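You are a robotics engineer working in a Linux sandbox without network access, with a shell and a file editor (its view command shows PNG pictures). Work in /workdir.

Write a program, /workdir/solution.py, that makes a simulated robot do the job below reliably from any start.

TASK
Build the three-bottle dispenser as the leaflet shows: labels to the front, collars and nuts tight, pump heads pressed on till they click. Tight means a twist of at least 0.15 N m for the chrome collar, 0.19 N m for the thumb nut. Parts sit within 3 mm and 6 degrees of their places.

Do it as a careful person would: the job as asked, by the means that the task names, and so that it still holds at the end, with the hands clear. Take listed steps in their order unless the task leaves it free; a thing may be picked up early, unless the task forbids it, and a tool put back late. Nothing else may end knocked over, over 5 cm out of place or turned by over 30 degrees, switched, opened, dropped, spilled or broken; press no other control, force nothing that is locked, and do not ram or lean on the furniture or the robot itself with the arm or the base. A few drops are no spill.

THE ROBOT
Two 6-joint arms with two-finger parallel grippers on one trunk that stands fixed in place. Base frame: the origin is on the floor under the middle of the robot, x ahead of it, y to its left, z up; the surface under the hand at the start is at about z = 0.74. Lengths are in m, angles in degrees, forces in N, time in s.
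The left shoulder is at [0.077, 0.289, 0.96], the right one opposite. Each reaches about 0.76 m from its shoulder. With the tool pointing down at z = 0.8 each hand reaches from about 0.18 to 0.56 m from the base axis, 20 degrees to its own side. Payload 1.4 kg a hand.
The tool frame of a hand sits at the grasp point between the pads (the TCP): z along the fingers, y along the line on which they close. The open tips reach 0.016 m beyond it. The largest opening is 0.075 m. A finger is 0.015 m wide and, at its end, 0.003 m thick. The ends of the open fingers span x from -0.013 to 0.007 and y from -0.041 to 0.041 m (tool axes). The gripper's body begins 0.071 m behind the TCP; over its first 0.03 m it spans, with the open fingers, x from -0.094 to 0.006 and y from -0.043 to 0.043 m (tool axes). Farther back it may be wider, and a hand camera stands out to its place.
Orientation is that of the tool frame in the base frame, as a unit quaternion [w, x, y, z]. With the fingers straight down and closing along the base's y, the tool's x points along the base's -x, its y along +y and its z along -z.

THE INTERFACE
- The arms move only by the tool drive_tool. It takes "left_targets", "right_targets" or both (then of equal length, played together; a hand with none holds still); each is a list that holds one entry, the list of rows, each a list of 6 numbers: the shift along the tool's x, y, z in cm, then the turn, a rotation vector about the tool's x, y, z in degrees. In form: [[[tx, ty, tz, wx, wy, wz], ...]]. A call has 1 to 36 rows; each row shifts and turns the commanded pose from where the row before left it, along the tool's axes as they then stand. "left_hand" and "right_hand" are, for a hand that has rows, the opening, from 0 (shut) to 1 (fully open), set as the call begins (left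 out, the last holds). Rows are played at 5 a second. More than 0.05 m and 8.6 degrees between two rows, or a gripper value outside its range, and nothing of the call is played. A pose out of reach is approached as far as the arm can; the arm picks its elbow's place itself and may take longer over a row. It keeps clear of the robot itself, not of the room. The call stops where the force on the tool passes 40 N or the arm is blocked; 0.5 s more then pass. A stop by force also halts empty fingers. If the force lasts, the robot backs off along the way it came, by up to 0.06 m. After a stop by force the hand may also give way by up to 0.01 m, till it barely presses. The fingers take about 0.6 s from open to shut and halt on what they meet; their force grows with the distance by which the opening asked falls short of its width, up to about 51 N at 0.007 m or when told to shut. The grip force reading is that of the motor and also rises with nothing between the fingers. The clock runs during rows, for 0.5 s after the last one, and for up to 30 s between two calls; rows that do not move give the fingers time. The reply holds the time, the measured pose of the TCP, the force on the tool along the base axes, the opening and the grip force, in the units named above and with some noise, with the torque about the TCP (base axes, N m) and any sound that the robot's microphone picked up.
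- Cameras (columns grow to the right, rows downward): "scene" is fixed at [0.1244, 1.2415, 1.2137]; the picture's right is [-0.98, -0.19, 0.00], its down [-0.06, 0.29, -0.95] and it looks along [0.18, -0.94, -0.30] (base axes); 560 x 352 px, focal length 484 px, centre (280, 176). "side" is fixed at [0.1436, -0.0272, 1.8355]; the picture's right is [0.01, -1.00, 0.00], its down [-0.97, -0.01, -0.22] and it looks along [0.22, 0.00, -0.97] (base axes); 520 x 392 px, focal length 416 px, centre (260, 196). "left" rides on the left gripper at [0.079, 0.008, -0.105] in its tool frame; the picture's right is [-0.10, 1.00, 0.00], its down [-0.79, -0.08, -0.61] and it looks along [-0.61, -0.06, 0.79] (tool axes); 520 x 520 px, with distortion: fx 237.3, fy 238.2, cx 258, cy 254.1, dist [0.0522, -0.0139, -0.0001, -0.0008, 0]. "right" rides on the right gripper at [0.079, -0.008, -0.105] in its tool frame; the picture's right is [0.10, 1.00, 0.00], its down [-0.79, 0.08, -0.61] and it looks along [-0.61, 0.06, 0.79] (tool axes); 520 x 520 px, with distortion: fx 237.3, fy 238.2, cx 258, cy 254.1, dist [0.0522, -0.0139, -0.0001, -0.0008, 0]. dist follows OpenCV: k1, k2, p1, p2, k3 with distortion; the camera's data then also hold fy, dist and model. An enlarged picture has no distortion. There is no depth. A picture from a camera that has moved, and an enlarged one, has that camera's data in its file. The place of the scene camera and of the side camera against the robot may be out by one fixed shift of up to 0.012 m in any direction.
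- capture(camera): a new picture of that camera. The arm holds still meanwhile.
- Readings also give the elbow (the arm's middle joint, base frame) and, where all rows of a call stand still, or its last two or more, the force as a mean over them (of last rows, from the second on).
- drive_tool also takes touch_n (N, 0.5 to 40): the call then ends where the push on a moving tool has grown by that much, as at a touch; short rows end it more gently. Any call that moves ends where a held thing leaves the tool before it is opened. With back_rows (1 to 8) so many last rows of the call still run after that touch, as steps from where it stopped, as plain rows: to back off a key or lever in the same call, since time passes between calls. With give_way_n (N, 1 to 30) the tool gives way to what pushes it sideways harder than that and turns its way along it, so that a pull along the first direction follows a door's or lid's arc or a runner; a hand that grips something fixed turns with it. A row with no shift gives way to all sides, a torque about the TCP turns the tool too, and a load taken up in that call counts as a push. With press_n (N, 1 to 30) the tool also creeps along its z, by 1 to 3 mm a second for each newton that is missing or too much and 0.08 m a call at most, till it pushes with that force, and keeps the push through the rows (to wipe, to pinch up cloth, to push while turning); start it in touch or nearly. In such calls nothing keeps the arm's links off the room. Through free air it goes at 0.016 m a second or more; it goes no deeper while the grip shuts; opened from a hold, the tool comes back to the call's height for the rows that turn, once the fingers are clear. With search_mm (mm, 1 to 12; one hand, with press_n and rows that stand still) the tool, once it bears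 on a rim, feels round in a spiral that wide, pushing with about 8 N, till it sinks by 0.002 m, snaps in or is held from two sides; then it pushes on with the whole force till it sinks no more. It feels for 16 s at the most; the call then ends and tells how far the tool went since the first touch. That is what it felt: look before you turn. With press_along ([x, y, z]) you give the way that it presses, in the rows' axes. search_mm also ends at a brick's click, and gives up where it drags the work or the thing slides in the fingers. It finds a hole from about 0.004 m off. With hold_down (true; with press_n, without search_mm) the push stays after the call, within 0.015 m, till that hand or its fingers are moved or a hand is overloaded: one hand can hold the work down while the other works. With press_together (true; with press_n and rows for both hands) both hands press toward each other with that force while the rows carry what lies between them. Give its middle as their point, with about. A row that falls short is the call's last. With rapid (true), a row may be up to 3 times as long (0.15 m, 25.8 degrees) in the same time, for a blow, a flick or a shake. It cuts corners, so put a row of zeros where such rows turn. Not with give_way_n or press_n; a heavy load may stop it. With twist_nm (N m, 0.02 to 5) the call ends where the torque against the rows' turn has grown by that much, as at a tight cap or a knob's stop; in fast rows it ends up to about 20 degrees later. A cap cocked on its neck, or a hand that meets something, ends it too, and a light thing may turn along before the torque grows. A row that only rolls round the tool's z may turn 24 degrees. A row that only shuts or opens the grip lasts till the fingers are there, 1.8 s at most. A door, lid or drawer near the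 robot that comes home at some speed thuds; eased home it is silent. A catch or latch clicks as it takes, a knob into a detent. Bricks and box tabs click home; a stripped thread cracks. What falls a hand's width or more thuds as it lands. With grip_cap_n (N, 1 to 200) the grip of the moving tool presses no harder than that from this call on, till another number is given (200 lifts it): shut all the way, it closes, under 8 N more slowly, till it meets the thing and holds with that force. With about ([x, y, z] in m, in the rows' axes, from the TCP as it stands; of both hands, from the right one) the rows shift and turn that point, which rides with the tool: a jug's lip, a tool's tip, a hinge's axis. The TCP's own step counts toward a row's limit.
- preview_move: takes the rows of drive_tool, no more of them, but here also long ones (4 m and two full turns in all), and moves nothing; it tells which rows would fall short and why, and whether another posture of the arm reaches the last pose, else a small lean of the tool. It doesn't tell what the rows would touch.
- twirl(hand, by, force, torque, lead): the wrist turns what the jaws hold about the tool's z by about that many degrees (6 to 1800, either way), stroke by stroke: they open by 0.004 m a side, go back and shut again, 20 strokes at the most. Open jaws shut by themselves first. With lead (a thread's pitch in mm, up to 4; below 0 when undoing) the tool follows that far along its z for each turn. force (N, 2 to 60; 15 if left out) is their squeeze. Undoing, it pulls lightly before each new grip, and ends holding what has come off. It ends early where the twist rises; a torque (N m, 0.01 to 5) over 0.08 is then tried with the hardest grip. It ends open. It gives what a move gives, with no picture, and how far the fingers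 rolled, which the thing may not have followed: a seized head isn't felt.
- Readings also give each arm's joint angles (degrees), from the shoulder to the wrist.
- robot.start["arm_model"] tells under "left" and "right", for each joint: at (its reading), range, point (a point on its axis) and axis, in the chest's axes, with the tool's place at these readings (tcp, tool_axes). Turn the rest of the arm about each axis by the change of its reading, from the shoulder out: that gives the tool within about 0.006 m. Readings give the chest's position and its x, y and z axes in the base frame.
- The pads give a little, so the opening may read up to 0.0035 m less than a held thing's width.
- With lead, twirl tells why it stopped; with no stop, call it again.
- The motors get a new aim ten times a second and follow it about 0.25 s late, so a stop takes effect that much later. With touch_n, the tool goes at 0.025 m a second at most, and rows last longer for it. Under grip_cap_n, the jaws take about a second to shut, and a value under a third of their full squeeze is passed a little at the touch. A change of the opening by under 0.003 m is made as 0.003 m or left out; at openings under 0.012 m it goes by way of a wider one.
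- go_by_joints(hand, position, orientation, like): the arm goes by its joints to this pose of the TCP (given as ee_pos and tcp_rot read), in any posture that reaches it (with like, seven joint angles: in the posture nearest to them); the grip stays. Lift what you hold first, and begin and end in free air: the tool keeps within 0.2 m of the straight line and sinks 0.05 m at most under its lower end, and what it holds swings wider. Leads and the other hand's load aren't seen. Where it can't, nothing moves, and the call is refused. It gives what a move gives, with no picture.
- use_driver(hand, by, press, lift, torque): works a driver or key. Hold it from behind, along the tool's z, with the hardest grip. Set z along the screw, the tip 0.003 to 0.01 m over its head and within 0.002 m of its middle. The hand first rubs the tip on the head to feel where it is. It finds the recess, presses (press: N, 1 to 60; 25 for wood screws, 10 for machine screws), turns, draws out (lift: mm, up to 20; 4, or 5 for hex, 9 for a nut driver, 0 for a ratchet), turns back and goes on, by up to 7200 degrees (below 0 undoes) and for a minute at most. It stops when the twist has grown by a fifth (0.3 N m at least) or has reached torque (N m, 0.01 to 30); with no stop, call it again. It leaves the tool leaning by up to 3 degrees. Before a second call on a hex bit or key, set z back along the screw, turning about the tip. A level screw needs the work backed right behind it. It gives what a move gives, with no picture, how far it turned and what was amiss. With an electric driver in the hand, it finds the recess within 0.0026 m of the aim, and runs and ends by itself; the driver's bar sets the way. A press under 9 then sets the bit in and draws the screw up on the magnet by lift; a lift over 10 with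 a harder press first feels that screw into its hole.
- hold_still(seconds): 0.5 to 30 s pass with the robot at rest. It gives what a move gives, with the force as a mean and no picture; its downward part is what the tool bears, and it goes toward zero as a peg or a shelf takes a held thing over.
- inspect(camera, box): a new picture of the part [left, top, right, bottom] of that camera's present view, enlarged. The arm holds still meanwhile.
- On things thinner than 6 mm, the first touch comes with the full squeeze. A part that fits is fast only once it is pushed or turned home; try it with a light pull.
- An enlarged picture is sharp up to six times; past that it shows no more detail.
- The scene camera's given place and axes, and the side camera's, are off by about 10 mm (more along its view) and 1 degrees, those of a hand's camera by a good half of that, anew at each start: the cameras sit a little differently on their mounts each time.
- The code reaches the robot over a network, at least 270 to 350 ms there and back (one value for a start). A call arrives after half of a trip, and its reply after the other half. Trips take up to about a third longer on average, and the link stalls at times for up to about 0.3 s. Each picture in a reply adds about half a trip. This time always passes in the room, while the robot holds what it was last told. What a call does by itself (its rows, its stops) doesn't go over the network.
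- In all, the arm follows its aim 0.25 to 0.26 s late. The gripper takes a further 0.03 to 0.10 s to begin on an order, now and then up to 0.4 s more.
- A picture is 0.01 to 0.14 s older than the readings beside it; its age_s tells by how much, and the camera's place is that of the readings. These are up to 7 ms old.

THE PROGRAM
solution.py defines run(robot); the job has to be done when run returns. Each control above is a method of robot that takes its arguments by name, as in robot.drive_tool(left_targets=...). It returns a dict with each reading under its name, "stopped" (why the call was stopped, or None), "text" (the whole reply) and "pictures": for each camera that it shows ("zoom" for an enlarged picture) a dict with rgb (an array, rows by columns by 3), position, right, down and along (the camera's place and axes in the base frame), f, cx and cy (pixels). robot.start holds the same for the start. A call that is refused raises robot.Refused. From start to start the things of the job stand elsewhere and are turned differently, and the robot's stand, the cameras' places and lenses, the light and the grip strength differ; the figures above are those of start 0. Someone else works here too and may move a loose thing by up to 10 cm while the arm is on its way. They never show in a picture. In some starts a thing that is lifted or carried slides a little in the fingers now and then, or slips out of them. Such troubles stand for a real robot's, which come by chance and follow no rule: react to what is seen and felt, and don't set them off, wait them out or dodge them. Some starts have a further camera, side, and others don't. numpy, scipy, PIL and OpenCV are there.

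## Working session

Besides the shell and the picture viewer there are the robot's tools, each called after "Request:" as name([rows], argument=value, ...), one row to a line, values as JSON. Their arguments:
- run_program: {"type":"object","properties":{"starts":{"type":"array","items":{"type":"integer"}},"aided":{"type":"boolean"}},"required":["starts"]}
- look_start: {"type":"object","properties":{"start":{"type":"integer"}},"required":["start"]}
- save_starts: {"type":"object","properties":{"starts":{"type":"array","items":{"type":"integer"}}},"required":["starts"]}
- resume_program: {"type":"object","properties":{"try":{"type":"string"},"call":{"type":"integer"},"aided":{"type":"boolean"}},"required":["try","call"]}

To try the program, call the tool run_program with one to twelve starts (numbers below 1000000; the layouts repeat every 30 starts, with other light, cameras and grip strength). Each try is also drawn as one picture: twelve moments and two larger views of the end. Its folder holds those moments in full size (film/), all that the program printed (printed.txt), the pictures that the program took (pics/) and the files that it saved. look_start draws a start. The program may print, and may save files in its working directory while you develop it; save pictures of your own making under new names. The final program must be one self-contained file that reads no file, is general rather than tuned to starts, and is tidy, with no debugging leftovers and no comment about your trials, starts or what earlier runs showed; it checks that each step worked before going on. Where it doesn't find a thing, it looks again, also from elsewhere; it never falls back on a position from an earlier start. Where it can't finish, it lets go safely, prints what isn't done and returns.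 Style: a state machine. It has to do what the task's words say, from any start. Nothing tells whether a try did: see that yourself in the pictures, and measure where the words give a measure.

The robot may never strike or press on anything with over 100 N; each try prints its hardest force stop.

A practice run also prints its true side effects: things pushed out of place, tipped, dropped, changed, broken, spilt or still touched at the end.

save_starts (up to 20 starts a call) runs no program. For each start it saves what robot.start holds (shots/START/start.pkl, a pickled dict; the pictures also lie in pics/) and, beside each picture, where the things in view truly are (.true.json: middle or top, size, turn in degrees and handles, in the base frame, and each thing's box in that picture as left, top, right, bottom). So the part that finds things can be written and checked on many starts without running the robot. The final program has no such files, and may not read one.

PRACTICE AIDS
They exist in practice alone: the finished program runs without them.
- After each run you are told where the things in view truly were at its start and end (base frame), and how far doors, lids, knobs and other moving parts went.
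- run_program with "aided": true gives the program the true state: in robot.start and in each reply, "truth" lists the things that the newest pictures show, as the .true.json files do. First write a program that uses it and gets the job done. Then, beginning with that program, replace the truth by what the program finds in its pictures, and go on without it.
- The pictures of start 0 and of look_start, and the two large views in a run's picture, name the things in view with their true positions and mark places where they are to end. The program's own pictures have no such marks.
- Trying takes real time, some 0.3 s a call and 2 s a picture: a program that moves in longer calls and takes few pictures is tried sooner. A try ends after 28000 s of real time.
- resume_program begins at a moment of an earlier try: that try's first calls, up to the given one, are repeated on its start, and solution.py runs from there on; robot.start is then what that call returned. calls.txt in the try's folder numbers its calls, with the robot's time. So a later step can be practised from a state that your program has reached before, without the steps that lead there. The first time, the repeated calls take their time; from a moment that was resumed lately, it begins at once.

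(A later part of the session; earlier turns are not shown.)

```bash
cd /workdir && cat src/70_plan.py src/60_world.py
```

```text
# ------------------------------------------------------------------------------ planning

SWING = 8 * DEG             # a screwing hand turns this far in a row
STOPOVER = 1.0              # the cost of putting a part down on the way
SHIFT = 20                  # of taking it to a free place, and no more than that
DRAG = 50                   # of drawing it out of a corner with the fingertips


def clearance(kind, frame):
    """How far a part at this pose is lifted to come free."""
    return 0.02 if fallen(frame) else kind.draw


def effort(arm, kind, hold, frame, rise, things, steepest=47, sides=None, blind=0):
    """For each lean and azimuth, how awkward it is to hold a part here and rise from here, with
    fingers that slant by so many degrees at the most. blind is the cost of seeing nothing of it."""
    marks = carry(frame, hold.spot + np.vstack([circle_points(0.016, z, count=6) for z in (0, 0.012)]))
    near = [thing for thing in things if thing.shape is DECK or thing.shape is EASEL
            or distance(thing.pose, frame) < 0.35]
    bodies = [(thing.pose, thing.shape.solids) for thing in near]
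    tools = grasps(kind, hold, frame)
    slant = np.arccos(-tools[..., 2, 2].clip(-1, 1))
    skew = np.arcsin(np.abs(tools[..., 2, 1]).clip(0, 1))
    askew = 3 * DEG if flat_on_table(kind, frame) else hold.askew
    table = np.full(slant.shape, np.inf)
    sides = hold.sides if sides is None else sides
    for index in map(tuple, np.argwhere(sides & (slant < steepest * DEG) & (skew < askew))):
        tool = tools[index]
        cost = arm.strain(tool)
        if cost < np.inf:
            unseen = hidden(carry(tool, EYE), marks, bodies).mean()
            cramped = sum(weight * crowding(carry(lifted(tool, height), hold.hand), near, 4 * MM)
                          for weight, height in ((2, 0), (1, rise / 2), (1, rise + RISE)))
            table[index] = (cost + arm.strain(lifted(tool, rise))
                            + min(arm.strain(lifted(tool, TABLE + 0.16 - tool[2, 3])), 4) / 2
                            + (slant[index] / (45 * DEG)) ** 2 + 8 * (skew[index] / askew) ** 4
                            + cramped + 8 * unseen ** 2 + blind * unseen ** 8 + arm.distrust(tool))
    return table


def picking_effort(arm, thing, hold, things):
    return effort(arm, thing.kind, hold, thing.pose, max(clearance(thing.kind, thing.pose), HOVER),
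                  [other for other in things if other is not thing], blind=50)


def placing_effort(arm, kind, seat, things):
    table = effort(arm, kind, kind.hold, seat, kind.drop + HOVER, things, 63 if kind is PUMP else 45)
    if kind in SCREWED:
        table = (table + np.roll(table, 2, 1) + np.roll(table, -2, 1)) / 2
    return table


class Plan:
    """One hand takes a part, by the best grasp in a table of efforts, to a goal: its seat on the
    stand or a stop on the way."""

    def __init__(self, arm, thing, hold, table, goal, seated):
        self.row, self.column = np.unravel_index(table.argmin(), table.shape)
        self.arm, self.thing, self.hold, self.cost = arm, thing, hold, table.min()
        self.goal, self.seated = goal, seated
        self.origin = thing.pose        # where the part was taken from
        self.in_place = False           # whether it sits on its seat already and need not be lifted
        self.sighted = False            # whether the stand was seen from over the goal
        self.mark = np.eye(4)           # the frame on the part that the hold counts from
        self.setbacks = self.catches = 0

    def grasp(self):
        tools = grasps(self.thing.kind, self.hold, self.thing.pose @ self.mark)
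        return tools[self.row, self.column]

    @property
    def drop(self):
        return self.thing.kind.drop if self.seated else clearance(self.thing.kind, self.goal)

    @property
    def slack(self):
        return self.thing.kind.slack if self.seated else 0.0


def plan_any_turn(arm, thing, hold, picking, placing, goal, seated):
    """The plan for a part that may arrive with any turn about its own axis."""
    plan = Plan(arm, thing, hold, picking + placing.min(1, keepdims=True), goal, seated)
    plan.goal = goal @ upright((0, 0, 0), AZIMUTHS[placing[plan.row].argmin()] - AZIMUTHS[plan.column])
    return plan


def free_spots(stand, arms, things, count=1):
    """Bare places on the table near the stand, handy for these arms."""
    ring = np.vstack([circle_points(radius, 0.012, count=12) for radius in (0.02, 0.05)])
    spots = [stand.pose @ pose((x, y, 0)) for x in np.arange(-0.15, 0.06, 0.025)
             for y in np.arange(-0.4, 0.41, 0.025)]

    def cost(spot):
        reach = np.array([distance(spot, pose(SHOULDERS[arm.side])) for arm in arms])
        return (np.mean(((reach - 0.35) / 0.12) ** 2) + np.exp((0.24 - spot[0, 3]) / 0.03)
                + 3 * crowding(carry(spot, ring), things, 10 * MM))

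    chosen = []
    for spot in sorted(spots, key=cost):
        if len(chosen) < count and all(distance(spot, other) > 0.08 for other in chosen):
            chosen.append(spot)
    return chosen


def plans_in_place(arms, thing, seat, things):
    """Ways to take hold again of a part that sits on its seat."""
    kind = thing.kind
    if not kind.keyed:
        thing.pose = pose(thing.pose[:3, 3], seat[:3, :3])
    plans = [Plan(arm, thing, kind.hold, placing_effort(arm, kind, thing.pose, things), seat, True)
             for arm in arms]
    for plan in plans:
        plan.in_place = True
    return plans


def plans_to_seat(arms, choice, seat, stand, things):
    """Ways to bring one of these like parts to the seat, or to a stop from where it is easier."""
    kind, hold = choice[0].kind, choice[0].kind.hold
    others = [thing for thing in things if thing not in choice]
    placing = {arm: placing_effort(arm, kind, seat, others) for arm in arms}
    picking = {(arm, thing): picking_effort(arm, thing, hold, things)
               for arm in arms for thing in choice}
    plans = [Plan(arm, thing, hold, table + placing[arm], seat, True) if kind.keyed
             else plan_any_turn(arm, thing, hold, table, placing[arm], seat, True)
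             for (arm, thing), table in picking.items()]
    (first, thing), table = min(picking.items(), key=lambda item: item[1].min())
    second = min(arms, key=lambda arm: placing[arm].min())
    least = table.min() + placing[second].min() + STOPOVER
    if kind is PLATE:
        plans += plans_to_cradle(arms, thing, placing, others)
    elif kind is not PUMP and least < min(plan.cost for plan in plans):
        spot, = free_spots(stand, (first, second), things)
        others = [other for other in things if other is not thing]
        there = {arm: effort(arm, kind, hold, spot, kind.draw, others, sides=True)
                 for arm in {first, second}}
        ending = placing[second] if kind.keyed else placing[second].min(1, keepdims=True)
        for shift, turn in enumerate(AZIMUTHS):
            plan = Plan(first, thing, hold, table + np.roll(there[first], -shift, 1),
                        spot @ upright((0, 0, 0), turn), False)
            plan.cost += STOPOVER + (np.roll(there[second], -shift, 1) + ending).min()
            plans.append(plan)
    return plans


def plans_to_cradle(arms, plate, placing, things):
    """Ways to take the plate between two of its holes and lay it on the near side of its cradle."""
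    plans = []
    for cradle in [thing for thing in things if thing.shape is CRADLE]:
        for turn in (0, np.pi):
            spot = pose((-0.02, 0, 0)) @ cradle.pose @ upright((0, 0, 0), turn)
            onward = min((effort(arm, PLATE, PLATE.hold, spot, HOVER, things) + placing[arm]).min()
                         for arm in arms)
            for arm, hold in itertools.product(arms, PLATE.holds[1:]):
                table = (picking_effort(arm, plate, hold, things)
                         + effort(arm, PLATE, hold, spot, HOVER, things))
                plans.append(Plan(arm, plate, hold, table + STOPOVER + onward, spot, False))
    return plans


def plans_to_right(arm, thing, seat, stand, things):
    """Ways to stand up a part that fell over, or at first only to lay it down so that this gets
    easier. A pump cannot stand, so it goes straight to its seat."""
    kind, others = thing.kind, [other for other in things if other is not thing]
    holds, spins = (kind.holds[1:], (90, -90)) if kind is HEAD else (kind.holds, [0])
    sides = None if kind in (HEAD, PLATE) else np.abs(np.sin(AZIMUTHS)) < 0.1
    picking = {hold: picking_effort(arm, thing, hold, things) for hold in holds}
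    if min(table.min() for table in picking.values()) >= HOPELESS:
        return []
    spots = [spot @ upright((0, 0, 0), yaw) for spot in free_spots(stand, [arm], others, 2)
             for yaw in AZIMUTHS[::2]]

    def goals(tips, steepest):
        frames = [spot @ kind.resting(tip, spin) for spot in spots for tip in tips for spin in spins]
        return [(frame, {hold: effort(arm, kind, hold, frame, 0.02, others, steepest, sides=sides)
                         for hold in holds}) for frame in frames]

    def plans(goal, tables):
        return [Plan(arm, thing, hold, picking[hold] + table, goal, False) if kind is HEAD
                else plan_any_turn(arm, thing, hold, picking[hold], table, goal, goal is seat)
                for hold, table in tables.items()]

    if kind is PUMP:
        standing = [(seat, {kind.hold: placing_effort(arm, kind, seat, others)})]
    else:
        standing = goals([0] if kind is BOTTLE else [12, 24], 63)
    ending = {hold: np.min([tables[hold].min(1) for _, tables in standing], 0)
              for hold in standing[0][1]}
    found = [plan for goal in standing for plan in plans(*goal)]
    for goal, tables in goals((83, 104) if kind is PUMP else (90, 100), 47):
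        onward = min((tables[hold].min(1) + costs).min() for hold, costs in ending.items())
        for plan in plans(goal, tables):
            plan.cost += 3 * STOPOVER + min(onward, HOPELESS / 2)
            found.append(plan)
    return found


def plans_to_shift(arms, thing, stand, things):
    """Ways to take a part out of a cramped place by any hold, and to lay it down as it lay."""
    kind, others = thing.kind, [other for other in things if other is not thing]
    lying = pose(-np.r_[thing.middle()[:2], thing.points()[:, 2].min()]) @ thing.pose
    plans = []
    for arm in arms:
        spot, = free_spots(stand, [arm], others)
        for hold in PINCHES[kind]:
            picking = picking_effort(arm, thing, hold, things) + SHIFT
            for yaw in AZIMUTHS[::2] if picking.min() < HOPELESS else ():
                goal = spot @ upright((0, 0, 0), yaw) @ lying
                table = picking + effort(arm, kind, hold, goal, 0.02, others)
                plans.append(Plan(arm, thing, hold, table, goal, False))
    return plans


def plans_to_drag(arms, thing, things):
    """Ways to put the shut fingers on top of a part and to draw it away from its neighbours."""
    kind, others = thing.kind, [other for other in things if other is not thing]
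    top = pose(np.r_[carry(thing.pose, UP * kind.middle)[:2], thing.points()[:, 2].max()])
    if top[2, 3] > TABLE + 0.06:
        return []
    ways = sorted(circle_points(0.035, 0), key=lambda way: sum(
        crowding(thing.points() + share * way + 2 * MM * UP, others, 0.01) for share in (0.3, 0.6, 1)))
    plans = []
    for arm, way in itertools.product(arms, ways[:2]):
        table = sum(effort(arm, kind, FINGERTIPS, frame, HOVER, others)
                    for frame in (top, pose(way) @ top))
        plans.append(Plan(arm, thing, FINGERTIPS, table + DRAG, pose(way) @ thing.pose, False))
        plans[-1].mark = inverse(thing.pose) @ top
    return plans


class Winding:
    """How a hand swings to and fro round a part that it screws on, from the azimuth first to the
    azimuth last."""

    def __init__(self, plan, things):
        self.plan, self.middle = plan, plan.arm.azimuth
        self.first, self.last = (self.farthest(way, things) for way in (1, -1))
        turn = SCREWED[plan.thing.kind] * 2 * np.pi
        self.strokes = int(1.3 * turn / (self.first - self.last)) + 7       # that it may still take
        self.lag = np.zeros(3)          # how far the hand falls short as it swings back
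        self.stiff = False              # whether the twist rose in the last stroke

    def tool(self, place, azimuth):
        return pose(place) @ self.plan.hold.tool(azimuth, self.plan.hold.leans[self.plan.row, 0])

    def farthest(self, way, things):
        plan, azimuth = self.plan, self.middle + way * 3 * SWING
        for _ in range(9):
            tool = self.tool(plan.goal[:3, 3], azimuth + way * SWING)
            if (max(plan.arm.strain(lifted(tool, rise)) for rise in (0, 0.012)) >= 0.9
                    or crowding(carry(tool, plan.hold.hand), things, 4 * MM) >= 0.6):
                break
            azimuth += way * SWING
        return azimuth

    def swing(self, end, shift=0.0):
        """The postures that take the hand round the part's axis, to this azimuth."""
        plan = self.plan
        start = self.middle + wrap(plan.arm.azimuth - self.middle)
        place = np.r_[plan.goal[:2, 3], plan.thing.pose[2, 3]] + shift
        return [plan.arm.posture(self.tool(place, azimuth))
                for azimuth in np.linspace(start, end, int(abs(end - start) / SWING) + 2)]

    def centre_fingers(self):
        """Makes up for how far from the part the fingers have come to rest, at once if it is far.
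        A little of it is put down to the lag; any more shifts the strokes as well."""
        arm, wanted = self.plan.arm, self.tool(self.plan.thing.pose[:3, 3], self.first)
        for _ in range(3):
            miss = carry(wanted, PAD) - carry(arm.tool, PAD)
            shift = self.lag + miss / 2
            self.lag = np.clip(shift, -4 * MM, 4 * MM)
            arm.aim = arm.posture(pose(self.lag - shift) @ arm.calibration.tool(arm.aim))
            if np.linalg.norm(miss) < 5 * MM:
                break
            arm.follow(self.swing(self.first, self.lag)[-1:])
# --------------------------------------------------------------------------------- world

AZIMUTHS = wrap(np.arange(24) * 15 * DEG)
PITCHES = (-145, -134, -120, -105, -90, -75, -62, -54, -46, -30, -20, -10, 0, 8, 16, 23, 30, 36, 42,
           48, 56, 62, 75, 90, 105, 120, 134, 145)
HOVER = 0.025                           # a hand stops this far above for a look
HOPELESS = 100                          # the cost of a collision
PAD = np.array([-1, 0, 10]) * MM        # the point between the pads that meets a part's axis


class Hold:
    """A way to grip a part, in millimetres and degrees.

    width: between the fingers; floor: the lowest that they may reach on the part; off: how far
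    their middle is from its axis; sides: the azimuths that the hand may have, give or take;
    pitches and rolls: how it may lean. All these count from the part's own axes. askew: how far
    from level the fingers may close; spare: how much wider they are open as they come down.
    """

    def __init__(self, width, floor, sides=(0,), give=180, off=(0, 0), pitches=PITCHES, rolls=(0,),
                 askew=18, spare=14):
        self.width, self.opening = width * MM, (width + spare) * MM
        self.spot, self.askew = np.r_[off, floor] * MM, askew * DEG
        self.sides = np.abs(wrap(AZIMUTHS[:, None] - np.array(sides) * DEG)).min(1) < (give + 1) * DEG
        self.leans = np.array(list(itertools.product(pitches, rolls))) * DEG
        self.tools = np.array([[self.tool(azimuth, *lean) for azimuth in AZIMUTHS]
                               for lean in self.leans])
        self.hand = hand_points(self.opening)

    def snug(self):
        """The same hold with the fingers opened less, for a cramped place."""
        hold = copy.copy(self)
        hold.opening = self.width + 0.007
        hold.hand = hand_points(hold.opening)
        return hold

    def tool(self, azimuth, pitch, roll=0.0):
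        """The tool's pose in the part's frame."""
        axes = hand_axes(azimuth, pitch, roll)
        height = (6 * abs(np.cos(pitch)) + 7 * abs(np.sin(pitch))) * MM
        return pose(self.spot + UP * height - axes @ PAD, axes)


class Kind:
    """How a kind of part is found and handled, in millimetres and degrees.

    tone: the test of its colour; yaws: the turns in which it looks different; holds: the usual
    one, then others for a part that fell over; falls: how it may come to lie (see resting);
    foot: its height over the table as it is laid out; draw: how far it is lifted to come free;
    seat: its height on the stand; slack: how much higher it rests before it is screwed or pressed
    home; drop: how far over its seat it is clear of everything.
    """

    def __init__(self, name, shape, tone, yaws, holds, falls, draw, seat, drop, slack=0, foot=0):
        self.name, self.shape, self.tone, self.yaws = name, shape, tone, yaws
        self.holds, self.hold, self.falls, self.keyed = holds, holds[0], falls, len(yaws) > 1
        self.draw, self.seat, self.drop, self.slack, self.foot = np.array(
            [draw, seat, drop, slack, foot]) * MM
        self.points = np.vstack([solid.surface(9 * MM) for solid in shape.solids])
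        self.middle = (self.points.min(0) + self.points.max(0)) / 2
        body = max(shape.solids, key=lambda solid: np.ptp(solid.corners, axis=0).prod())
        self.flip = about(body.corners.mean(0), [np.pi * (not foot), 0, 0])     # to its look-alike
        shown = self.points[self.points[:, 2] >= 0.7 * self.points[:, 2].max()]
        self.skin = 0.8 * shown + 0.2 * shown.mean(0)

    def resting(self, tip, spin=0):
        """Its pose on a level place when it is spun about its axis, then tipped about y."""
        turn = rotation([0, tip * DEG, 0]) @ rotation(UP * spin * DEG)
        return pose(-np.r_[turn[:2] @ self.middle, (self.points @ turn[2]).min()], turn)


def vivid(saturation, value):
    return saturation > 0.3 and value > 0.35


def pale(saturation, value):
    return saturation < 0.6 and value > 0.35


def white(saturation, value):
    return saturation < 0.25 and value > 0.5


def dark(saturation, value):
    return saturation < 0.5 and value < 0.45


SQUARE = (0, 90, 180, 270)
SLIGHT = range(-20, 31, 10)
BOTTLE = Kind('bottle', bottle_shape(), vivid, range(0, 90, 8),
              [Hold(23.8, 87.5), Hold(44, 55, SQUARE, 0), Hold(44, 20, SQUARE, 0)], [(90, 0)],
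              draw=20, seat=6, drop=18)
PUMP = Kind('pump', pump_shape(), white, [0],
            [Hold(14, 72.5), Hold(12, 50), Hold(8, 85), Hold(5.3, 27), Hold(5.3, 5)],
            [(82, 0), (104, 0)], draw=80, seat=36, drop=68, foot=6)
COLLAR = Kind('collar', collar_shape(), pale, [0], [Hold(31.6, 2.5)], [(90, 0), (180, 0)],
              draw=16, seat=95.2, drop=38.5, slack=5.8)
PLATE = Kind('plate', plate_shape(), pale, range(-90, 90, 3),
             [Hold(50, -4, (90, 270), 0, (0, 0), SLIGHT, (-11, -9, -7, -4, 0, 4, 7, 9, 11), 12)]
             + [Hold(26, -5, (0, 180), 0, (0, y), SLIGHT, askew=12) for y in (-31, 31)],
             [(0, 0)], draw=20, seat=92, drop=42, foot=12)
NUT = Kind('nut', nut_shape(), vivid, [0], [Hold(25.8, 4)], [(90, 0), (180, 0)],
           draw=16, seat=96, drop=15, slack=7.3)
HEAD = Kind('head', head_shape(), dark, range(0, 360, 10),
            [Hold(26, 8, (0, 180), 30), Hold(44.9, 5, (90, 270), 15, (-9.5, 0))],
            [(90, 107), (90, -107), (180, 0)], draw=16, seat=124, drop=14, slack=7)
KINDS = (BOTTLE, PUMP, COLLAR, PLATE, NUT, HEAD)
SCREWED = {COLLAR: 3.2, NUT: 6.1}       # with the turns that they take

# For a part that fell into a cramped place: tighter holds, and shut fingers set on top of it.
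ENDWISE = dict(pitches=[0], rolls=(-90, 90))
PINCHES = {kind: [hold.snug() for hold in kind.holds + more] for kind, more in {
    BOTTLE: [], PUMP: [], PLATE: [], COLLAR: [Hold(15, 1.5, **ENDWISE)], NUT: [Hold(14, 1, **ENDWISE)],
    HEAD: [Hold(21, 4.5, **ENDWISE), Hold(6.3, 10.2, off=(-25, 0), **ENDWISE),
           Hold(7.7, 9.5, (0, 180), 0, (-25, 0))]}.items()}
FINGERTIPS = Hold(0, 0, pitches=range(-15, 46, 15), rolls=range(-30, 31, 15), askew=45, spare=0)


def fallen(frame):
    return tilt_of(frame) > 15 * DEG


def flat_on_table(kind, frame):
    return kind is PLATE and frame[2, 3] < TABLE + kind.foot / 2


class Thing:
    """A shape at a pose. If it is a part of the dispenser, it also has a kind."""

    def __init__(self, shape, frame, kind=None, colour=None):
        self.shape, self.pose, self.kind, self.colour = shape, frame, kind, colour
        self.merit = 0.0                    # how well it was seen
        self.label_known = kind is not BOTTLE
        corners = np.vstack([solid.corners for solid in shape.solids])
        self.low, self.high = corners.min(0), corners.max(0)

    def middle(self):
        return carry(self.pose, self.kind.middle)

    def near(self, others):
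        """Those of these parts that are of its kind and about in its place."""
        return [other for other in others
                if other.kind is self.kind and np.linalg.norm(other.middle() - self.middle()) < 0.02]

    def corners(self):
        return carry(self.pose, box_corners(*zip(self.low, self.high)))

    def points(self, scale=1.0):
        """Points all over a part, or inside it."""
        return carry(self.pose, self.kind.middle + scale * (self.kind.points - self.kind.middle))

    def encloses(self, points):
        local = carry(inverse(self.pose), points)
        return np.any([solid.gap(local) < 0 for solid in self.shape.solids], 0)

    def gap(self, points):
        """The least distance to the points; infinite if they are all far off."""
        local = carry(inverse(self.pose), points)
        local = local[((local > self.low - 0.04) & (local < self.high + 0.04)).all(1)]
        return min(solid.gap(local).min(initial=np.inf) for solid in self.shape.solids)


def part(kind, frame, colour=None):
    return Thing(kind.shape, frame, kind, colour)


def crowding(points, things, scale):
    """Grows as the points come within some times scale of things or of the table."""
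    gaps = np.array([thing.gap(points) for thing in things] + [points[:, 2].min() - TABLE + 2 * MM])
    return np.exp(-gaps / scale).sum() + HOPELESS * np.sum(gaps < 0.5 * MM)


def grasps(kind, hold, frame):
    """The tool's poses, by lean and azimuth, for holding a part at this pose. They are raised
    where a fingertip would meet the table."""
    tools, spread = frame @ hold.tools, hold.opening / 2
    tips = np.array(box_corners((-5.5 * MM, 6 * MM), (-spread, spread), (16 * MM,)))
    lowest = (tools[..., 2, :3] @ tips.T).min(-1) + tools[..., 2, 3]
    ground = carry(frame, kind.points)[:, 2].min()
    ground = min(ground, ground - kind.foot, key=lambda height: abs(height - TABLE))
    tools[..., 2, 3] += np.maximum(min(ground, TABLE + 3 * MM) + 0.7 * MM - lowest, 0)
    return tools


def viewpoint(target, axes, forward_angle, side_angle, reach):
    """The tool's pose from which its camera sees the target at these angles from the fingers."""
    sight = np.array([-np.tan(forward_angle), np.tan(side_angle), 1])
    return pose(target - axes @ (EYE + reach * sight / np.linalg.norm(sight)), axes)


class Relief:
    """How high the table and the things on it reach, with a margin all round."""

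    CELL = 4 * MM
    GRID = np.moveaxis(np.mgrid[-0.1:0.9:CELL, -0.9:0.9:CELL], 0, 2)

    def __init__(self, things, margin):
        self.heights = np.full(self.GRID.shape[:2], TABLE + margin)
        for thing in things:
            corners, back = thing.corners(), inverse(thing.pose)
            cells = tuple(map(slice, self.cell(corners.min(0) - 2 * margin),
                              self.cell(corners.max(0) + 2 * margin) + 1))
            floor = np.insert(self.GRID[cells].reshape(-1, 2), 2, 0, axis=1)
            for solid in thing.shape.solids:
                free = solid.entry(carry(back, UP * 1000), carry(back, floor), margin)
                self.heights[cells] = np.maximum(
                    self.heights[cells], 1000 * (1 - free).reshape(self.heights[cells].shape))

    def cell(self, points):
        index = np.round((points[..., :2] - self.GRID[0, 0]) / self.CELL).astype(int)
        return np.clip(index, 0, np.array(self.heights.shape) - 1)

    def lift(self, points):
        """How much higher the points have to be (or may be lower) to be clear."""
        return (self.heights[tuple(self.cell(points).T)] - points[:, 2]).max()


def paced(side, stops):
    """Postures through these stops (the first left out), one for each row, at an even pace."""
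    dense = np.vstack([np.linspace(*pair, 4, endpoint=False) for pair in zip(stops, stops[1:])]
                      + [stops[-1]])
    tools = [forward(side, joints) for joints in dense]
    moves = np.array([twist_of(inverse(last) @ tool) for last, tool in zip(tools, tools[1:])])
    rows = np.r_[0, np.cumsum(np.maximum(np.linalg.norm(moves[:, :3], axis=1) / 0.025,
                                         np.linalg.norm(moves[:, 3:], axis=1) / (5.5 * DEG)))]
    times = np.linspace(0, rows[-1], int(rows[-1]) + 2)[1:]
    return list(np.array([np.interp(times, rows, angles) for angles in dense.T]).T)


def cheapest_chain(costs, first, last):
    """The nodes along the cheapest way through a graph."""
    before, chain = dijkstra(costs, indices=first, return_predecessors=True)[1], [last]
    while before[chain[0]] >= 0:
        chain.insert(0, before[chain[0]])
    return chain


def detour(arm, direct, points, load, things):
    """Clear poses of the tool along a direct way or in lanes beside it, round or over things.
    A load is kept low over the table wherever there is room."""
    relief = Relief(things, 0.014 if len(load) else 0.02)
    heading = np.arctan2(*(direct[-1] - direct[0])[1::-1, 3])
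    lanes = [pose(rotation(UP * heading)[:, 1] * 0.025 * lane) for lane in range(-7, 8)]
    tools = np.array([lane @ tool for tool in direct for lane in lanes])
    lifts = np.array([relief.lift(carry(tool, points)) for tool in tools])
    tools[:, 2, 3] += lifts if len(load) else np.maximum(lifts, 0)
    heights = np.array([carry(tool, load)[:, 2].min() - TABLE if len(load) else 0 for tool in tools])
    rises = ndimage.maximum_filter(tools[:, 2, 3].reshape(-1, len(lanes)), 3).ravel() - tools[:, 2, 3]
    strains = np.minimum([max(arm.strain(lifted(tool, height)) for height in {0, rise})
                          for tool, rise in zip(tools, rises)], 300)
    grid = np.argwhere(np.ones((len(direct), len(lanes))))
    steps = tools[:, None, :3, 3] - tools[:, :3, 3]
    costs = ((np.hypot(steps[..., 0], steps[..., 1]) + np.abs(steps[..., 2]) + 2 * MM)
             * (1 + (heights[:, None] + heights) / 0.06) + 0.02 * strains)
    costs[np.abs(grid[:, None] - grid).max(2) != 1] = 0
    return tools[cheapest_chain(costs, len(lanes) // 2, len(tools) - 1 - len(lanes) // 2)]


def route(arm, goal, hand, load, things):
    """The postures that take the hand to a pose. hand and load are points in the tool's frame."""
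    points, ends = np.vstack([hand, load]), [arm.aim, arm.posture(goal)]
    direct = [arm.calibration.tool(joints) for joints in [arm.aim] + paced(arm.side, ends)]
    tools = detour(arm, direct, points, load, things)
    tools[:, 2, 3] = ndimage.maximum_filter1d(tools[:, 2, 3], 3)
    tools[[0, -1], 2, 3] = np.maximum(tools[[0, -1], 2, 3], (direct[0][2, 3], goal[2, 3]))
    legs = zip([direct[0], *tools], [*tools, goal])
    stops = [joints for start, end in legs for joints in arm.line(start, end, 0.03)]
    path = paced(arm.side, [ends[0], *stops[:-1], ends[1]])
    if any(crowding(carry(arm.calibration.tool(joints), points), things, MM) >= HOPELESS
           for joints in path[1:]):
        raise Trouble('no clear way for the %s hand' % arm.side)
    return path


def lookouts(arm, target, things, reach=0.3, pitch=40, seed=0):
    """Clear poses of the tool from which its camera sees the target."""
    random, found = np.random.default_rng(seed), []
    heading = np.arctan2(*(target - SHOULDERS[arm.side])[1::-1])
    for _ in range(300):
        azimuth, lean, roll, ahead, aside = random.uniform(
            (-85, 0, -15, 0, -15), (85, pitch, 15, 18, 15)) * DEG
        tool = viewpoint(target, hand_axes(heading + azimuth, lean, roll), ahead, aside,
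                         reach + random.uniform(-0.04, 0.04))
        if arm.strain(tool) < 0.7 and crowding(carry(tool, OPEN_HAND), things, 10 * MM) < 0.2:
            found.append(tool)
    return found


def varied(arm, tools, count):
    """Some of these poses: a middling one, then those with the most unlike postures."""
    if not tools:
        return []
    postures = np.array([arm.posture(tool) for tool in tools])
    chosen = [np.linalg.norm(postures - postures.mean(0), axis=1).argmin()]
    while len(chosen) < min(count, len(tools)):
        chosen.append(np.linalg.norm(postures[:, None] - postures[chosen], axis=2).min(1).argmax())
    return [tools[index] for index in chosen[:1] + sorted(chosen[1:], key=lambda i: postures[i, 5])]
```

```bash
cd /workdir && cat src/75_bench.py
```

```text
# ------------------------------------------------------------------ looking and handling

EXAMINED = np.inf       # the merit of a stray part that was seen from close by
SLIDES = ([np.array([x, 0, z, 0, 0, 0]) * MM for x in range(-24, 25, 6) for z in (0, 6)]
          + [np.array([0, 0, 0, 0, turn, 0]) * DEG for turn in (-30, -20, -10, 10, 20, 30)])


class Bench:
    """What is known of the table, and the looks and moves that keep it up to date.

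    The stand, where it was first seen, fixes the frame in which everything else is placed.
    """

    def __init__(self, robot):
        self.arms = [Arm(robot, side) for side in SHOULDERS]
        self.arm = self.arms[0]         # the working arm
        self.deck, self.unseen = Thing(DECK, np.eye(4)), Thing(UNSEEN, np.eye(4))
        self.stand = self.easel = None
        self.furniture = [self.deck, self.unseen]
        self.loose, self.built = [], []
        self.load = None                # the part in the working hand
        self.held = None                # its pose in the tool's frame
        self.width = 0.0                # and its width between the fingers

    def things(self, *left_out):
        return [thing for thing in self.furniture + self.loose + self.built if thing not in left_out]

    def bodies(self, *left_out):
        """What may be in the way of a look."""
        return [(thing.pose, thing.shape.solids)
                for thing in self.things(self.unseen, self.easel, *left_out)]

    def place_easel(self):
        """The leaflet is kept clear of: it stands behind the stand and behind the loose parts."""
        self.easel.pose = self.stand.pose
        while any(self.easel.gap(thing.points()) < 0.015 for thing in self.loose):
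            self.easel.pose = self.easel.pose @ pose((5 * MM, 0, 0))

    def park(self, arm):
        outward = np.sign(SHOULDERS[arm.side][1])
        rest = pose((0.3, 0.46 * outward, 0.99), hand_axes(0.5 * outward, 0))
        if distance(arm.tool, rest) > 0.02:
            self.arm = arm
            self.travel(rest, FULL_OPENING)

    def use(self, arm):
        """Makes this the working arm, and takes the other out of its way."""
        self.park(next(other for other in self.arms if other is not arm))
        self.arm = arm

    def travel(self, goal, opening=None):
        hand = hand_points(self.arm.opening if opening is None else opening)
        load = carry(self.held, self.load.kind.points) if self.load else hand[:0]
        way = route(self.arm, lifted(goal, RISE), hand, load, self.things(self.load))
        self.arm.arrive(goal, way=way, opening=opening)

    def tour(self, target, count, reach=0.3, **options):
        """Takes the open hand to one lookout on the target after another."""
        tools = (lookouts(self.arm, target, self.things(), reach, **options)
                 or lookouts(self.arm, target, self.things(), reach + 0.12, **options))
        for tool in varied(self.arm, tools, count):
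            self.travel(tool, FULL_OPENING)
            yield tool

    def look_for_stand(self):
        """Searches the table for the stand. Returns its fit and the colours of its pockets."""
        for x, y in ((0.45, 0), (0.45, 0.15), (0.45, -0.15), (0.33, 0), (0.57, 0)):
            target = np.array([x, y, TABLE])
            for _ in self.tour(target, 3, reach=0.38, pitch=20):
                found = spot_stand(self.arm.look(), target)
                if found:
                    return found
        raise Trouble('the stand is nowhere to be seen')

    def sight_stand(self):
        """Sets the working arm's calibration right by a look at the stand, if it is in sight."""
        arm, view, stand = self.arm, self.arm.look(), self.stand
        self.follow_load()
        trial = arm.calibration.moved_to(arm.joints)
        slopes, view.pose = trial.slopes(stand.pose[:3, 3]), trial.camera(arm.joints)
        spread = np.linalg.cholesky(slopes @ trial.covariance @ slopes.T)
        fit = Fit(view, STAND, stand.pose, spread, self.bodies(stand))
        if fit.quality < (0.5 if self.built else 0.6) or fit.count < 25:
            return False
        trial.learn(slopes, fit.twist, fit.information)
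        arm.calibration = trial
        self.follow_load()
        return True

    def stands_free(self, thing, others):
        """Whether a part can be where it seems: borne by something, and inside of nothing."""
        points = thing.points()
        lowest = points[:, 2].min() - TABLE
        borne = lowest < thing.kind.foot + 7 * MM or any(other.gap(points) < 7 * MM for other in others)
        sunk = sum(other.encloses(thing.points(0.6)).mean() for other in others
                   if other.shape is not RACK or fallen(thing.pose))
        return borne and sunk < 0.3 and lowest > -15 * MM

    def scan(self, centre, radius):
        view = self.arm.look(centre + circle_points(radius, 0.02))
        return Scan(view, centre, radius + 0.03, 1.5 * MM)

    def look_over(self, centre):
        """Takes note of the parts that stand round a point of the table as they were laid out."""
        scan = self.scan(centre, 0.14)
        found = [thing for kind in KINDS
                 for thing in spot_parts(scan, kind, [as_laid_out(kind)], self.bodies(*self.loose))
                 if self.stands_free(thing, self.things(self.unseen, *self.loose))]
        self.loose = apart(self.loose + found)

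    def agreement(self, views, thing, leeway=2):
        """How well a part fits all these pictures."""
        fits = [self.refit(view, thing, leeway, leeway, 2) for view in views]
        return sum(fit.quality * fit.share for fit in fits) / (sum(fit.share for fit in fits) + 0.35)

    def stands_out(self, views, thing, least, margin):
        """Whether it fits at least so well, and by a margin better than it would right beside:
        in clutter, a small part fits nearly anywhere."""
        kind, agreement = thing.kind, self.agreement(views, thing)
        shifts = circle_points(max(0.55 * np.ptp(kind.points, axis=0).min(), 0.01), 0, count=8)
        return agreement > least and (kind is PLATE or all(
            self.agreement(views, part(kind, pose(shift) @ thing.pose), 1) < agreement - margin
            for shift in shifts))

    def strays(self, scan, kind, ways):
        """What may be parts of a kind, not known yet, at rest in one of these ways."""
        found = spot_parts(scan, kind, [as_laid_out(kind), *ways], self.bodies(), 0.48)
        others = self.things(self.unseen, self.easel)
        return [thing for thing in found if self.stands_free(thing, others)]

    def suspects(self, scan, kind):
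        """The likeliest of these: first on the table, then on top of other things."""
        for levels in (LEVELS[:1], LEVELS[1:]):
            ways = [way for level in levels for way in as_dropped(kind, level)]
            yield from apart(self.strays(scan, kind, ways))[:6]

    def likeliest(self, views, guesses):
        """The guess with the most support in these pictures. The best few are fitted to all of
        them in turn, also end for end."""
        def support(guess):
            fits = [self.refit(view, guess, 2, 2, 2) for view in views]
            return sum(fit.count * (2 - 1 / fit.quality) for fit in fits if fit.quality)

        guesses = sorted(guesses, key=support)[-3:]
        for guess, turn in itertools.product(guesses[:], (np.eye(4), guesses[0].kind.flip)):
            guesses.append(part(guess.kind, guess.pose @ turn, guess.colour))
            for view in views * 2:
                self.measure(view, guesses[-1], 2, 2, 3)
        return max(guesses, key=support)

    def examine(self, stray):
        """Looks at a stray part from close by and from several sides, to see how it lies."""
        kind, centre, views = stray.kind, stray.middle(), []
        self.furniture.append(stray)
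        try:
            for _ in self.tour(centre, 3, reach=0.2 if kind is not PLATE else 0.3):
                self.sight_stand()
                views.append(self.arm.look(centre + 1.6 * (stray.corners() - centre)))
        finally:
            self.furniture.remove(stray)
        for view, other in itertools.product(views, self.loose):
            if other.gap(stray.points()) < 0.01:        # it may have bumped into this one
                self.measure(view, other, 4, 1, 6)
        self.make_out(views, stray)

    def make_out(self, views, stray):
        """Takes note of a stray part if these pictures bear it out, or two of them do so clearly."""
        kind, scans = stray.kind, [Scan(view, stray.middle(), 0.02, 1.5 * MM) for view in views]
        levels = [level for level in LEVELS if level < stray.points()[:, 2].min() - TABLE + 0.02]
        for manner in (as_dropped, as_leaning):
            ways = [way for level in levels for way in manner(kind, level)]
            guesses = [guess for scan in scans for guess in self.strays(scan, kind, ways)]
            stray = self.likeliest(views, [stray, *guesses])
            if self.agreement(views, stray) > 0.74:
                break
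        if self.stands_out(views, stray, 0.58, 0.17) or any(
                self.stands_out(pair, stray, 0.72, 0.12) for pair in itertools.combinations(views, 2)):
            stray.merit = EXAMINED
            self.loose.append(stray)

    def refit(self, view, thing, shift, rise, turn=0.0, tilt=0.0):
        """A part's fit in a picture; it may be off by so many millimetres and degrees."""
        if fallen(thing.pose):
            turn = tilt = max(turn, 2)
        elif not thing.kind.keyed:
            turn = 0
        spread = np.array([shift * MM, shift * MM, rise * MM, tilt * DEG, tilt * DEG, turn * DEG])
        pivot = thing.middle() if fallen(thing.pose) else None
        return Fit(view, thing.shape, thing.pose, spread, self.bodies(thing), pivot)

    def measure(self, view, thing, *leeway):
        """Corrects a part's pose by a picture. Returns whether the part was made out."""
        fit = self.refit(view, thing, *leeway)
        if fit.quality > 0.6:
            thing.pose = fit.pose
        return fit.quality > 0.6

    def follow_load(self):
        if self.load:
            self.load.pose = self.arm.tool @ self.held

    def holding(self):
        return self.load is not None and self.arm.holds(self.width)

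    def check_load(self, *also):
        """Makes sure that the part is in the fingers, and measures how it sits there. Returns
        the picture, which also shows the given points."""
        load = self.load
        if not self.holding():
            raise Trouble('the %s is not in the fingers' % load.kind.name)
        self.follow_load()
        view = self.arm.look(np.vstack([load.corners(), *also]))
        self.follow_load()
        tool, others = self.arm.tool, self.bodies(load)
        spread = np.kron(np.eye(2), tool[:3, :3]) * np.r_[
            np.array([1.5, 0.5, 1.5]) * MM, np.array([4 if load.kind is PLATE else 0.7, 3, 1.5]) * DEG]

        def fit_after(slide):
            guess = tool @ step(slide) @ self.held
            return Fit(view, load.shape, guess, spread, others, carry(tool, PAD))

        fit = fit_after(np.zeros(6))
        if fit.quality < 0.8:
            slid = max(map(fit_after, SLIDES), key=lambda other: other.quality * other.share ** 0.3)
            fit = slid if slid.quality > fit.quality + 0.07 else fit
        if fit.quality > 0.6:
            self.held, load.pose = inverse(tool) @ fit.pose, fit.pose
        return view

    def let_go(self, width):
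        """Opens the fingers a little wider than this, and takes the hand straight up."""
        self.load = None
        self.arm.grip(width + 0.01)
        self.arm.move(lifted(self.arm.tool, 0.04), stride=0.01)
```

```bash
cd /workdir && for r in 042_start25 042_start20 042_start21 042_start55; do echo "#### $r"; grep -E "^== approach|^!!" runs/$r/dev.log | cut -c1-150; done
```

```text
#### 042_start25
== approach @73 207s real176 bottle 62 left pitch/roll [23.  0.] az0 seat cost0.7
== approach @101 259s real227 bottle 0 left pitch/roll [23.  0.] az-60 seat cost0.9
== approach @130 317s real290 bottle -62 left pitch/roll [23.  0.] az-30 seat cost1.0
== approach @157 363s real359 pump 62 right pitch/roll [36.  0.] az0 STOPOVER cost21.6
!! verify: the pump does not sit right
== approach @424 1987s real2600 pump 62 right pitch/roll [42.  0.] az15 STOPOVER cost21.9
!! verify: the pump does not sit right
!! calls 707 time 3670.6 real 4737
#### 042_start20
== approach @75 206s real168 bottle 62 left pitch/roll [23.  0.] az0 seat cost0.7
!! read_label: the label of the orange bottle was not found
== approach @129 312s real280 bottle 0 left pitch/roll [-134.    0.] az0 STOPOVER cost8.2
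== approach @157 407s real390 bottle 0 left pitch/roll [56.  0.] az-180 STOPOVER cost3.6
== approach @188 537s real569 bottle 0 left pitch/roll [0. 0.] az-165 STOPOVER cost2.1
== approach @205 578s real607 bottle 0 left pitch/roll [30.  0.] az-60 seat cost1.0
== approach @234 632s real661 bottle -62 left pitch/roll [36.  0.] az-15 seat cost1.4
== approach @260 679s real734 pump 62 right pitch/roll [30.  0.] az0 STOPOVER cost21.1
!! verify: the pump does not sit right
== approach @300 819s real909 pump 62 left pitch/roll [56.  0.] az0 seat cost3.7
== approach @327 902s real976 pump 0 right pitch/roll [36.  0.] az0 seat cost3.0
== approach @344 946s real1017 pump -62 right pitch/roll [36.  0.] az30 seat cost2.7
== approach @361 986s real1058 collar 62 right pitch/roll [8. 0.] az30 STOPOVER cost6.1
== approach @375 1020s real1089 collar 62 left pitch/roll [23.  0.] az-120 seat cost3.3
== approach @402 1085s real1170 collar 0 right pitch/roll [36.  0.] az0 seat cost4.8
== approach @428 1136s real1224 collar -62 right pitch/roll [30.  0.] az45 seat cost4.0
== approach @460 1207s real1316 plate 0 left pitch/roll [10.  7.] az-90 seat cost18.8
!! verify: the plate does not sit right
== approach @497 1284s real1405 plate 0 left pitch/roll [20.  7.] az-90 seat cost16.6
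!! align: the stand is not where it was
!! align: the stand is not where it was
!! bring: no clear way for the left hand
!! bring: no clear way for the left hand
== approach @521 1326s real1457 plate 0 left pitch/roll [-10.  -4.] az90 seat cost13.5
== approach @544 1365s real1523 nut 116 left pitch/roll [42.  0.] az-75 seat cost4.8
== approach @572 1430s real1627 nut -116 right pitch/roll [23.  0.] az-60 seat cost3.2
== approach @591 1469s real1675 head 62 right pitch/roll [8. 0.] az30 STOPOVER cost2.6
== approach @606 1504s real1709 head 62 left pitch/roll [23.  0.] az-30 seat cost0.9
!! approach: the head is not where it was
== approach @627 1594s real1802 head 62 left pitch/roll [30.  0.] az15 seat cost1.5
== approach @651 1630s real1869 head 0 right pitch/roll [36.  0.] az30 seat cost2.5
== approach @677 1679s real1946 head -62 right pitch/roll [0. 0.] az165 STOPOVER cost3.2
== approach @691 1712s real1977 head -62 right pitch/roll [30.  0.] az30 seat cost1.5
!! The dispenser is built.
!! calls 717 time 1761.4 real 2055
#### 042_start21
== approach @73 200s real167 bottle 62 left pitch/roll [16.  0.] az15 seat cost0.4
== approach @102 256s real222 bottle 0 left pitch/roll [8. 0.] az-75 seat cost0.5
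== approach @127 314s real286 bottle -62 left pitch/roll [16.  0.] az-15 seat cost0.4
== approach @150 358s real360 pump 62 right pitch/roll [36.  0.] az15 STOPOVER cost21.5
== approach @170 433s real422 pump 62 left pitch/roll [16.  0.] az-90 seat cost0.9
== approach @191 489s real475 pump 0 right pitch/roll [42.  0.] az45 seat cost3.2
== approach @219 549s real540 pump -62 right pitch/roll [36.  0.] az45 seat cost2.8
== approach @244 597s real597 collar 62 left pitch/roll [8. 0.] az-45 seat cost2.6
== approach @269 652s real660 collar 0 left pitch/roll [36.  0.] az-30 seat cost4.6
== approach @287 692s real708 collar -62 right pitch/roll [36.  0.] az30 seat cost4.3
== approach @315 758s real779 plate 0 left pitch/roll [-10.   4.] az-90 seat cost7.6
== approach @339 805s real840 nut 116 left pitch/roll [16.  0.] az-60 seat cost2.8
== approach @364 852s real894 nut -116 right pitch/roll [23.  0.] az75 seat cost3.4
== approach @386 898s real940 head 62 left pitch/roll [30.  0.] az-30 seat cost1.5
== approach @412 953s real1009 head 0 left pitch/roll [30.  0.] az-30 seat cost1.7
== approach @428 986s real1050 head -62 right pitch/roll [30.  0.] az30 seat cost1.9
!! The dispenser is built.
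!! calls 445 time 1033.4 real 1093
#### 042_start55
== approach @89 272s real242 bottle 62 left pitch/roll [23.  0.] az0 seat cost0.7
== approach @110 314s real285 bottle 0 left pitch/roll [23.  0.] az-60 seat cost0.9
== approach @139 369s real343 bottle -62 left pitch/roll [23.  0.] az-30 seat cost1.0
== approach @162 409s real403 pump 62 right pitch/roll [36.  0.] az15 STOPOVER cost21.8
!! verify: the pump does not sit right
== approach @199 532s real527 pump 62 left pitch/roll [23.  0.] az-45 seat cost1.2
== approach @218 595s real577 pump 0 right pitch/roll [42.  0.] az30 seat cost3.2
== approach @246 654s real639 pump -62 right pitch/roll [42.  0.] az30 seat cost3.1
== approach @269 700s real693 collar 62 right pitch/roll [23.  0.] az30 STOPOVER cost6.7
== approach @283 731s real725 collar 62 left pitch/roll [23.  0.] az-120 seat cost3.2
== approach @314 798s real823 collar 0 right pitch/roll [42.  0.] az15 seat cost5.7
== approach @338 868s real935 collar -62 right pitch/roll [36.  0.] az-15 seat cost4.3
== approach @362 910s real985 plate 0 left pitch/roll [30.  0.] az0 STOPOVER cost22.7
!! insert: the plate does not go down
!! recover: the plate is not in the fingers
== approach @428 1129s real1349 plate 0 left pitch/roll [10.  7.] az-90 seat cost7.5
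== approach @448 1171s real1407 nut 116 left pitch/roll [30.  0.] az-60 seat cost3.7
== approach @466 1207s real1448 nut -116 right pitch/roll [30.  0.] az-30 seat cost3.6
== approach @492 1254s real1512 head 62 right pitch/roll [8. 0.] az15 STOPOVER cost2.7
== approach @507 1290s real1544 head 62 left pitch/roll [23.  0.] az-15 seat cost1.0
== approach @533 1339s real1625 head 0 right pitch/roll [42.  0.] az30 seat cost2.5
== approach @559 1390s real1707 head -62 right pitch/roll [8. 0.] az-30 STOPOVER cost3.4
!! grip: the fingers missed the head
== approach @582 1463s real1791 head -62 left pitch/roll [16.  0.] az-150 STOPOVER cost3.6
== approach @599 1532s real1842 head -62 left pitch/roll [30.  0.] az-30 seat cost1.5
!! The dispenser is built.
!! calls 618 time 1573.6 real 1900
```

```bash
cd /workdir && cat dev/t67.py; sed -n 1,60p dev/t22.py; cat src/50_arm.py
```

```text
exec(open('/workdir/dev/t22.py').read().split("if __name__")[0])
for run in sys.argv[1:]:
    for n in states(run,'approach')[:22]:
        b=load_state(run,n)
        if b.state!='approach': continue
        def d(p):
            a=p.arm;g=p.grasp();t=p.goal@inverse(p.thing.pose)@g
            return '%s p%.0f %s c%.1f j3 %.0f/%.0f over %.0f/%.0f'%(a.side[0],p.hold.leans[p.row,0]/DEG,'seat' if p.seated else 'stop',p.cost,a.posture(g)[2]/DEG,a.posture(t)[2]/DEG,a.calibration.overreach(a.posture(g))/MM,a.calibration.overreach(a.posture(t))/MM)
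        old=d(b.plan);b.job.shifts=0;b.choose();print(run,n,b.job,'|',old,'->',d(b.plan))
exec(open('/workdir/dev/lib.py').read())
import time
src=open('/workdir/dev/hook.py').read()
def load_state(run,n):
    st=pickle.load(open('/workdir/runs/%s/s/start.pkl'%run,'rb'))
    class Un(pickle.Unpickler):
        def persistent_load(s,i):
            if i=='robot':return None
            k,v=i.split(':')
            if k=='view':return View(st[v]) if v else None
            if k=='hold':K=globals()[v.split('.')[0]];return (K.holds+PINCHES[K])[int(v.split('.')[1])]
            if k=='shape':return globals()[v] if v.isupper() else globals()[v.upper()].shape
            return globals()[v]
    return Un(open('/workdir/runs/%s/s/%04d.pkl'%(run,n),'rb')).load()
def states(run,name):
    return [int(l.split()[2][1:]) for l in open('/workdir/runs/%s/dev.log'%run) if l.startswith('== '+name+' ')]
if __name__=='__main__':
  for run in sys.argv[1:]:
    for n in states(run,'bring')[:15]:
        b=load_state(run,n)
        if b.state!='bring': continue
        b.follow_load();t0=time.time();arm=b.arm
        down=max(0,b.load.pose[2,3]-b.plan.origin[2,3]-b.load.kind.draw);arm.aim=arm.posture(lifted(arm.tool,-down))
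        try: p=route(arm,lifted(b.aim(b.plan.drop+.006),RISE),hand_points(arm.opening),carry(b.held,b.load.kind.points),b.things(b.load))
        except Trouble as e: print(run,n,b.load.kind.name,e);continue
        P=np.array([(arm.calibration.tool(j)@b.held)[:3,3] for j in p])
        print(n,b.load.kind.name,'%.1fs'%(time.time()-t0),' '.join('%d'%z for z in (P[:,2]-TABLE)/MM),'gap %.0f'%(min(t.gap(carry(arm.calibration.tool(j),np.vstack([hand_points(arm.opening),carry(b.held,b.load.kind.points)]))) for j in p for t in b.things(b.load))/MM))
# ---------------------------------------------------------------------------------- arms

RUN_UP = np.array([1.1, 0, 0, 0, 1.4, 1.4]) * DEG
RISE = 0.012


class Trouble(Exception):
    """A step did not work as it should."""


def within_limits(joints):
    """The nearest posture that the arm can take. Stretched out, it keeps pointing the same way."""
    low, high = JOINT_LOW + 2 * DEG, JOINT_HIGH - 2 * DEG
    return np.clip(joints + max(low[2] - joints[2], 0) * np.array([0, -0.5, 1, -0.5, 0, 0]), low, high)


class Arm:
    """Moves a hand to true poses, making up for the calibration."""

    def __init__(self, robot, side):
        self.robot, self.side = robot, side
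        self.read(robot.start)
        self.aim = self.joints      # the posture that was asked for last
        self.troubled = []          # the tool's poses of grasps that went wrong
        self.lens = View(robot.start['pictures'][side])
        self.calibration = Calibration(side, inverse(forward(side, self.joints)) @ self.lens.pose)
        grey = sample(self.lens.rgb, self.lens.project(carry(self.tool, GREY_PATCH))).mean(0) + 1
        self.lens.cast = grey / grey.mean() / HAND_TINT

    def read(self, reply):
        turn = Rotation.from_quat(np.roll(reply[self.side + '_tcp_rot'], -1))
        self.joints = joints_for(self.side, pose(reply[self.side + '_ee_pos'], turn.as_matrix()))
        self.opening = reply[self.side + '_gripper_width']
        self.torque = np.array(reply[self.side + '_wrist_torque'])
        self.stopped, self.heard = reply.get('stopped'), str(reply.get('heard', ''))

    @property
    def tool(self):
        return self.calibration.tool(self.joints)

    @property
    def azimuth(self):
        return np.arctan2(-self.tool[0, 1], self.tool[1, 1])

    def posture(self, tool):
        return self.calibration.joints(tool)

    def strain(self, tool):
        """Grows as the arm overreaches or its joints near their limits; is infinite beyond them."""
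        joints = self.posture(tool)
        room = np.minimum(joints - JOINT_LOW, JOINT_HIGH - joints)
        if room.min() < 2 * DEG:
            return np.inf
        return np.exp(-room / (10 * DEG)).sum() + self.calibration.overreach(joints) / (5 * MM)

    def distrust(self, tool):
        """Grows for a pose like those in which this hand had trouble."""
        turns = [np.linalg.norm(rotation_vector(inverse(tool) @ other))
                 for other in self.troubled if distance(tool, other) < 0.03]
        return sum(3 * np.exp(-(turn / (15 * DEG)) ** 2) for turn in turns)

    def follow(self, path, opening=None, rest=2, **options):
        """Plays a list of postures and rests for some rows. Returns whether it was stopped."""
        path, pace = [self.aim, *path], 2.9 if options.get('rapid') else 1
        tools = [forward(self.side, self.aim)]
        for joints in path[1:]:
            tools += line_between(tools[-1], forward(self.side, joints), pace * 0.048, pace * 8.5 * DEG)
        rows = [(twist_of(inverse(last) @ tool) / np.repeat([0.01, DEG], 3)).tolist()
                for last, tool in zip(tools, tools[1:])] + [[0.0] * 6] * rest
        if opening is not None:
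            options[self.side + '_hand'] = float(min(opening / FULL_OPENING, 1))
        for first in range(0, len(rows), 36):
            options[self.side + '_targets'] = [rows[first:first + 36]]
            self.read(self.robot.drive_tool(**options))
            if self.stopped:
                break
        self.aim = self.joints if self.stopped or 'press_n' in options else path[-1]
        return bool(self.stopped)

    def line(self, start, goal, stride):
        tools = line_between(start, goal, stride, 5 * DEG)
        return [within_limits(self.posture(tool)) for tool in tools]

    def move(self, goal, stride=0.012, **options):
        """Goes straight to a pose. Returns whether it was stopped."""
        return self.follow(self.line(self.calibration.tool(self.aim), goal, stride), **options)

    def arrive(self, goal, rise=RISE, way=None, opening=None):
        """Comes down to a pose from above, always by the same run-up of the joints, so that their
        friction and play come out the same each time. way leads to the top of the descent."""
        top = lifted(goal, rise)
        if way is None:
            way = self.line(self.calibration.tool(self.aim), top, 0.015)
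        path = way[:-1] + [way[-1] - RUN_UP / 2] + [way[-1] - RUN_UP] * 2 + [way[-1]]
        if self.follow(path + self.line(top, goal, 0.008), opening):
            raise Trouble('the %s hand did not arrive (%s)' % (self.side, self.stopped))
        self.aim = self.joints

    def nudge(self, goal):
        """Corrects the pose by a small step, which adds to those before it until the joints give."""
        self.aim = self.joints
        self.move(goal, rest=3)

    def press(self, force, seconds, path=(), **options):
        """Pushes straight down, also along a path."""
        lower = forward(self.side, self.posture(lifted(self.tool, -0.03)))
        way = carry(inverse(forward(self.side, self.joints)), lower[:3, 3])
        self.follow(path, rest=int(5 * seconds), press_n=force,
                    press_along=(way / np.linalg.norm(way)).tolist(), **options)

    def grip(self, opening, force=200):
        self.follow([], opening, rest=5 if opening == 0 else 2, grip_cap_n=force)

    def holds(self, width):
        return abs(self.opening - width) < 4 * MM

    def window(self, points):
        """The square of the camera's picture that holds these points."""
        self.lens.pose = self.calibration.camera(self.joints)
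        pixels, size = self.lens.project(points), self.lens.size.min()
        half = np.clip(np.ptp(pixels, axis=0).max() * 0.56 + 10, size / 12, size / 2 - 1)
        middle = np.clip((pixels.min(0) + pixels.max(0)) / 2, half, size - half)
        return np.r_[middle - half, middle + half].astype(int).tolist()

    def look(self, points=None, window=None):
        """A picture from the hand's camera: all of it, or enlarged on the points or the window."""
        if points is None and window is None:
            view = View(self.robot.capture(camera=self.side)['pictures'][self.side])
        else:
            reply = self.robot.inspect(camera=self.side, box=window or self.window(points))
            view = View(reply['pictures']['zoom'])
        self.joints = joints_for(self.side, view.pose @ inverse(self.calibration.mount))
        view.pose, view.cast = self.calibration.camera(self.joints), self.lens.cast
        view.hand = hand_solids(self.tool, self.opening)
        return view
```

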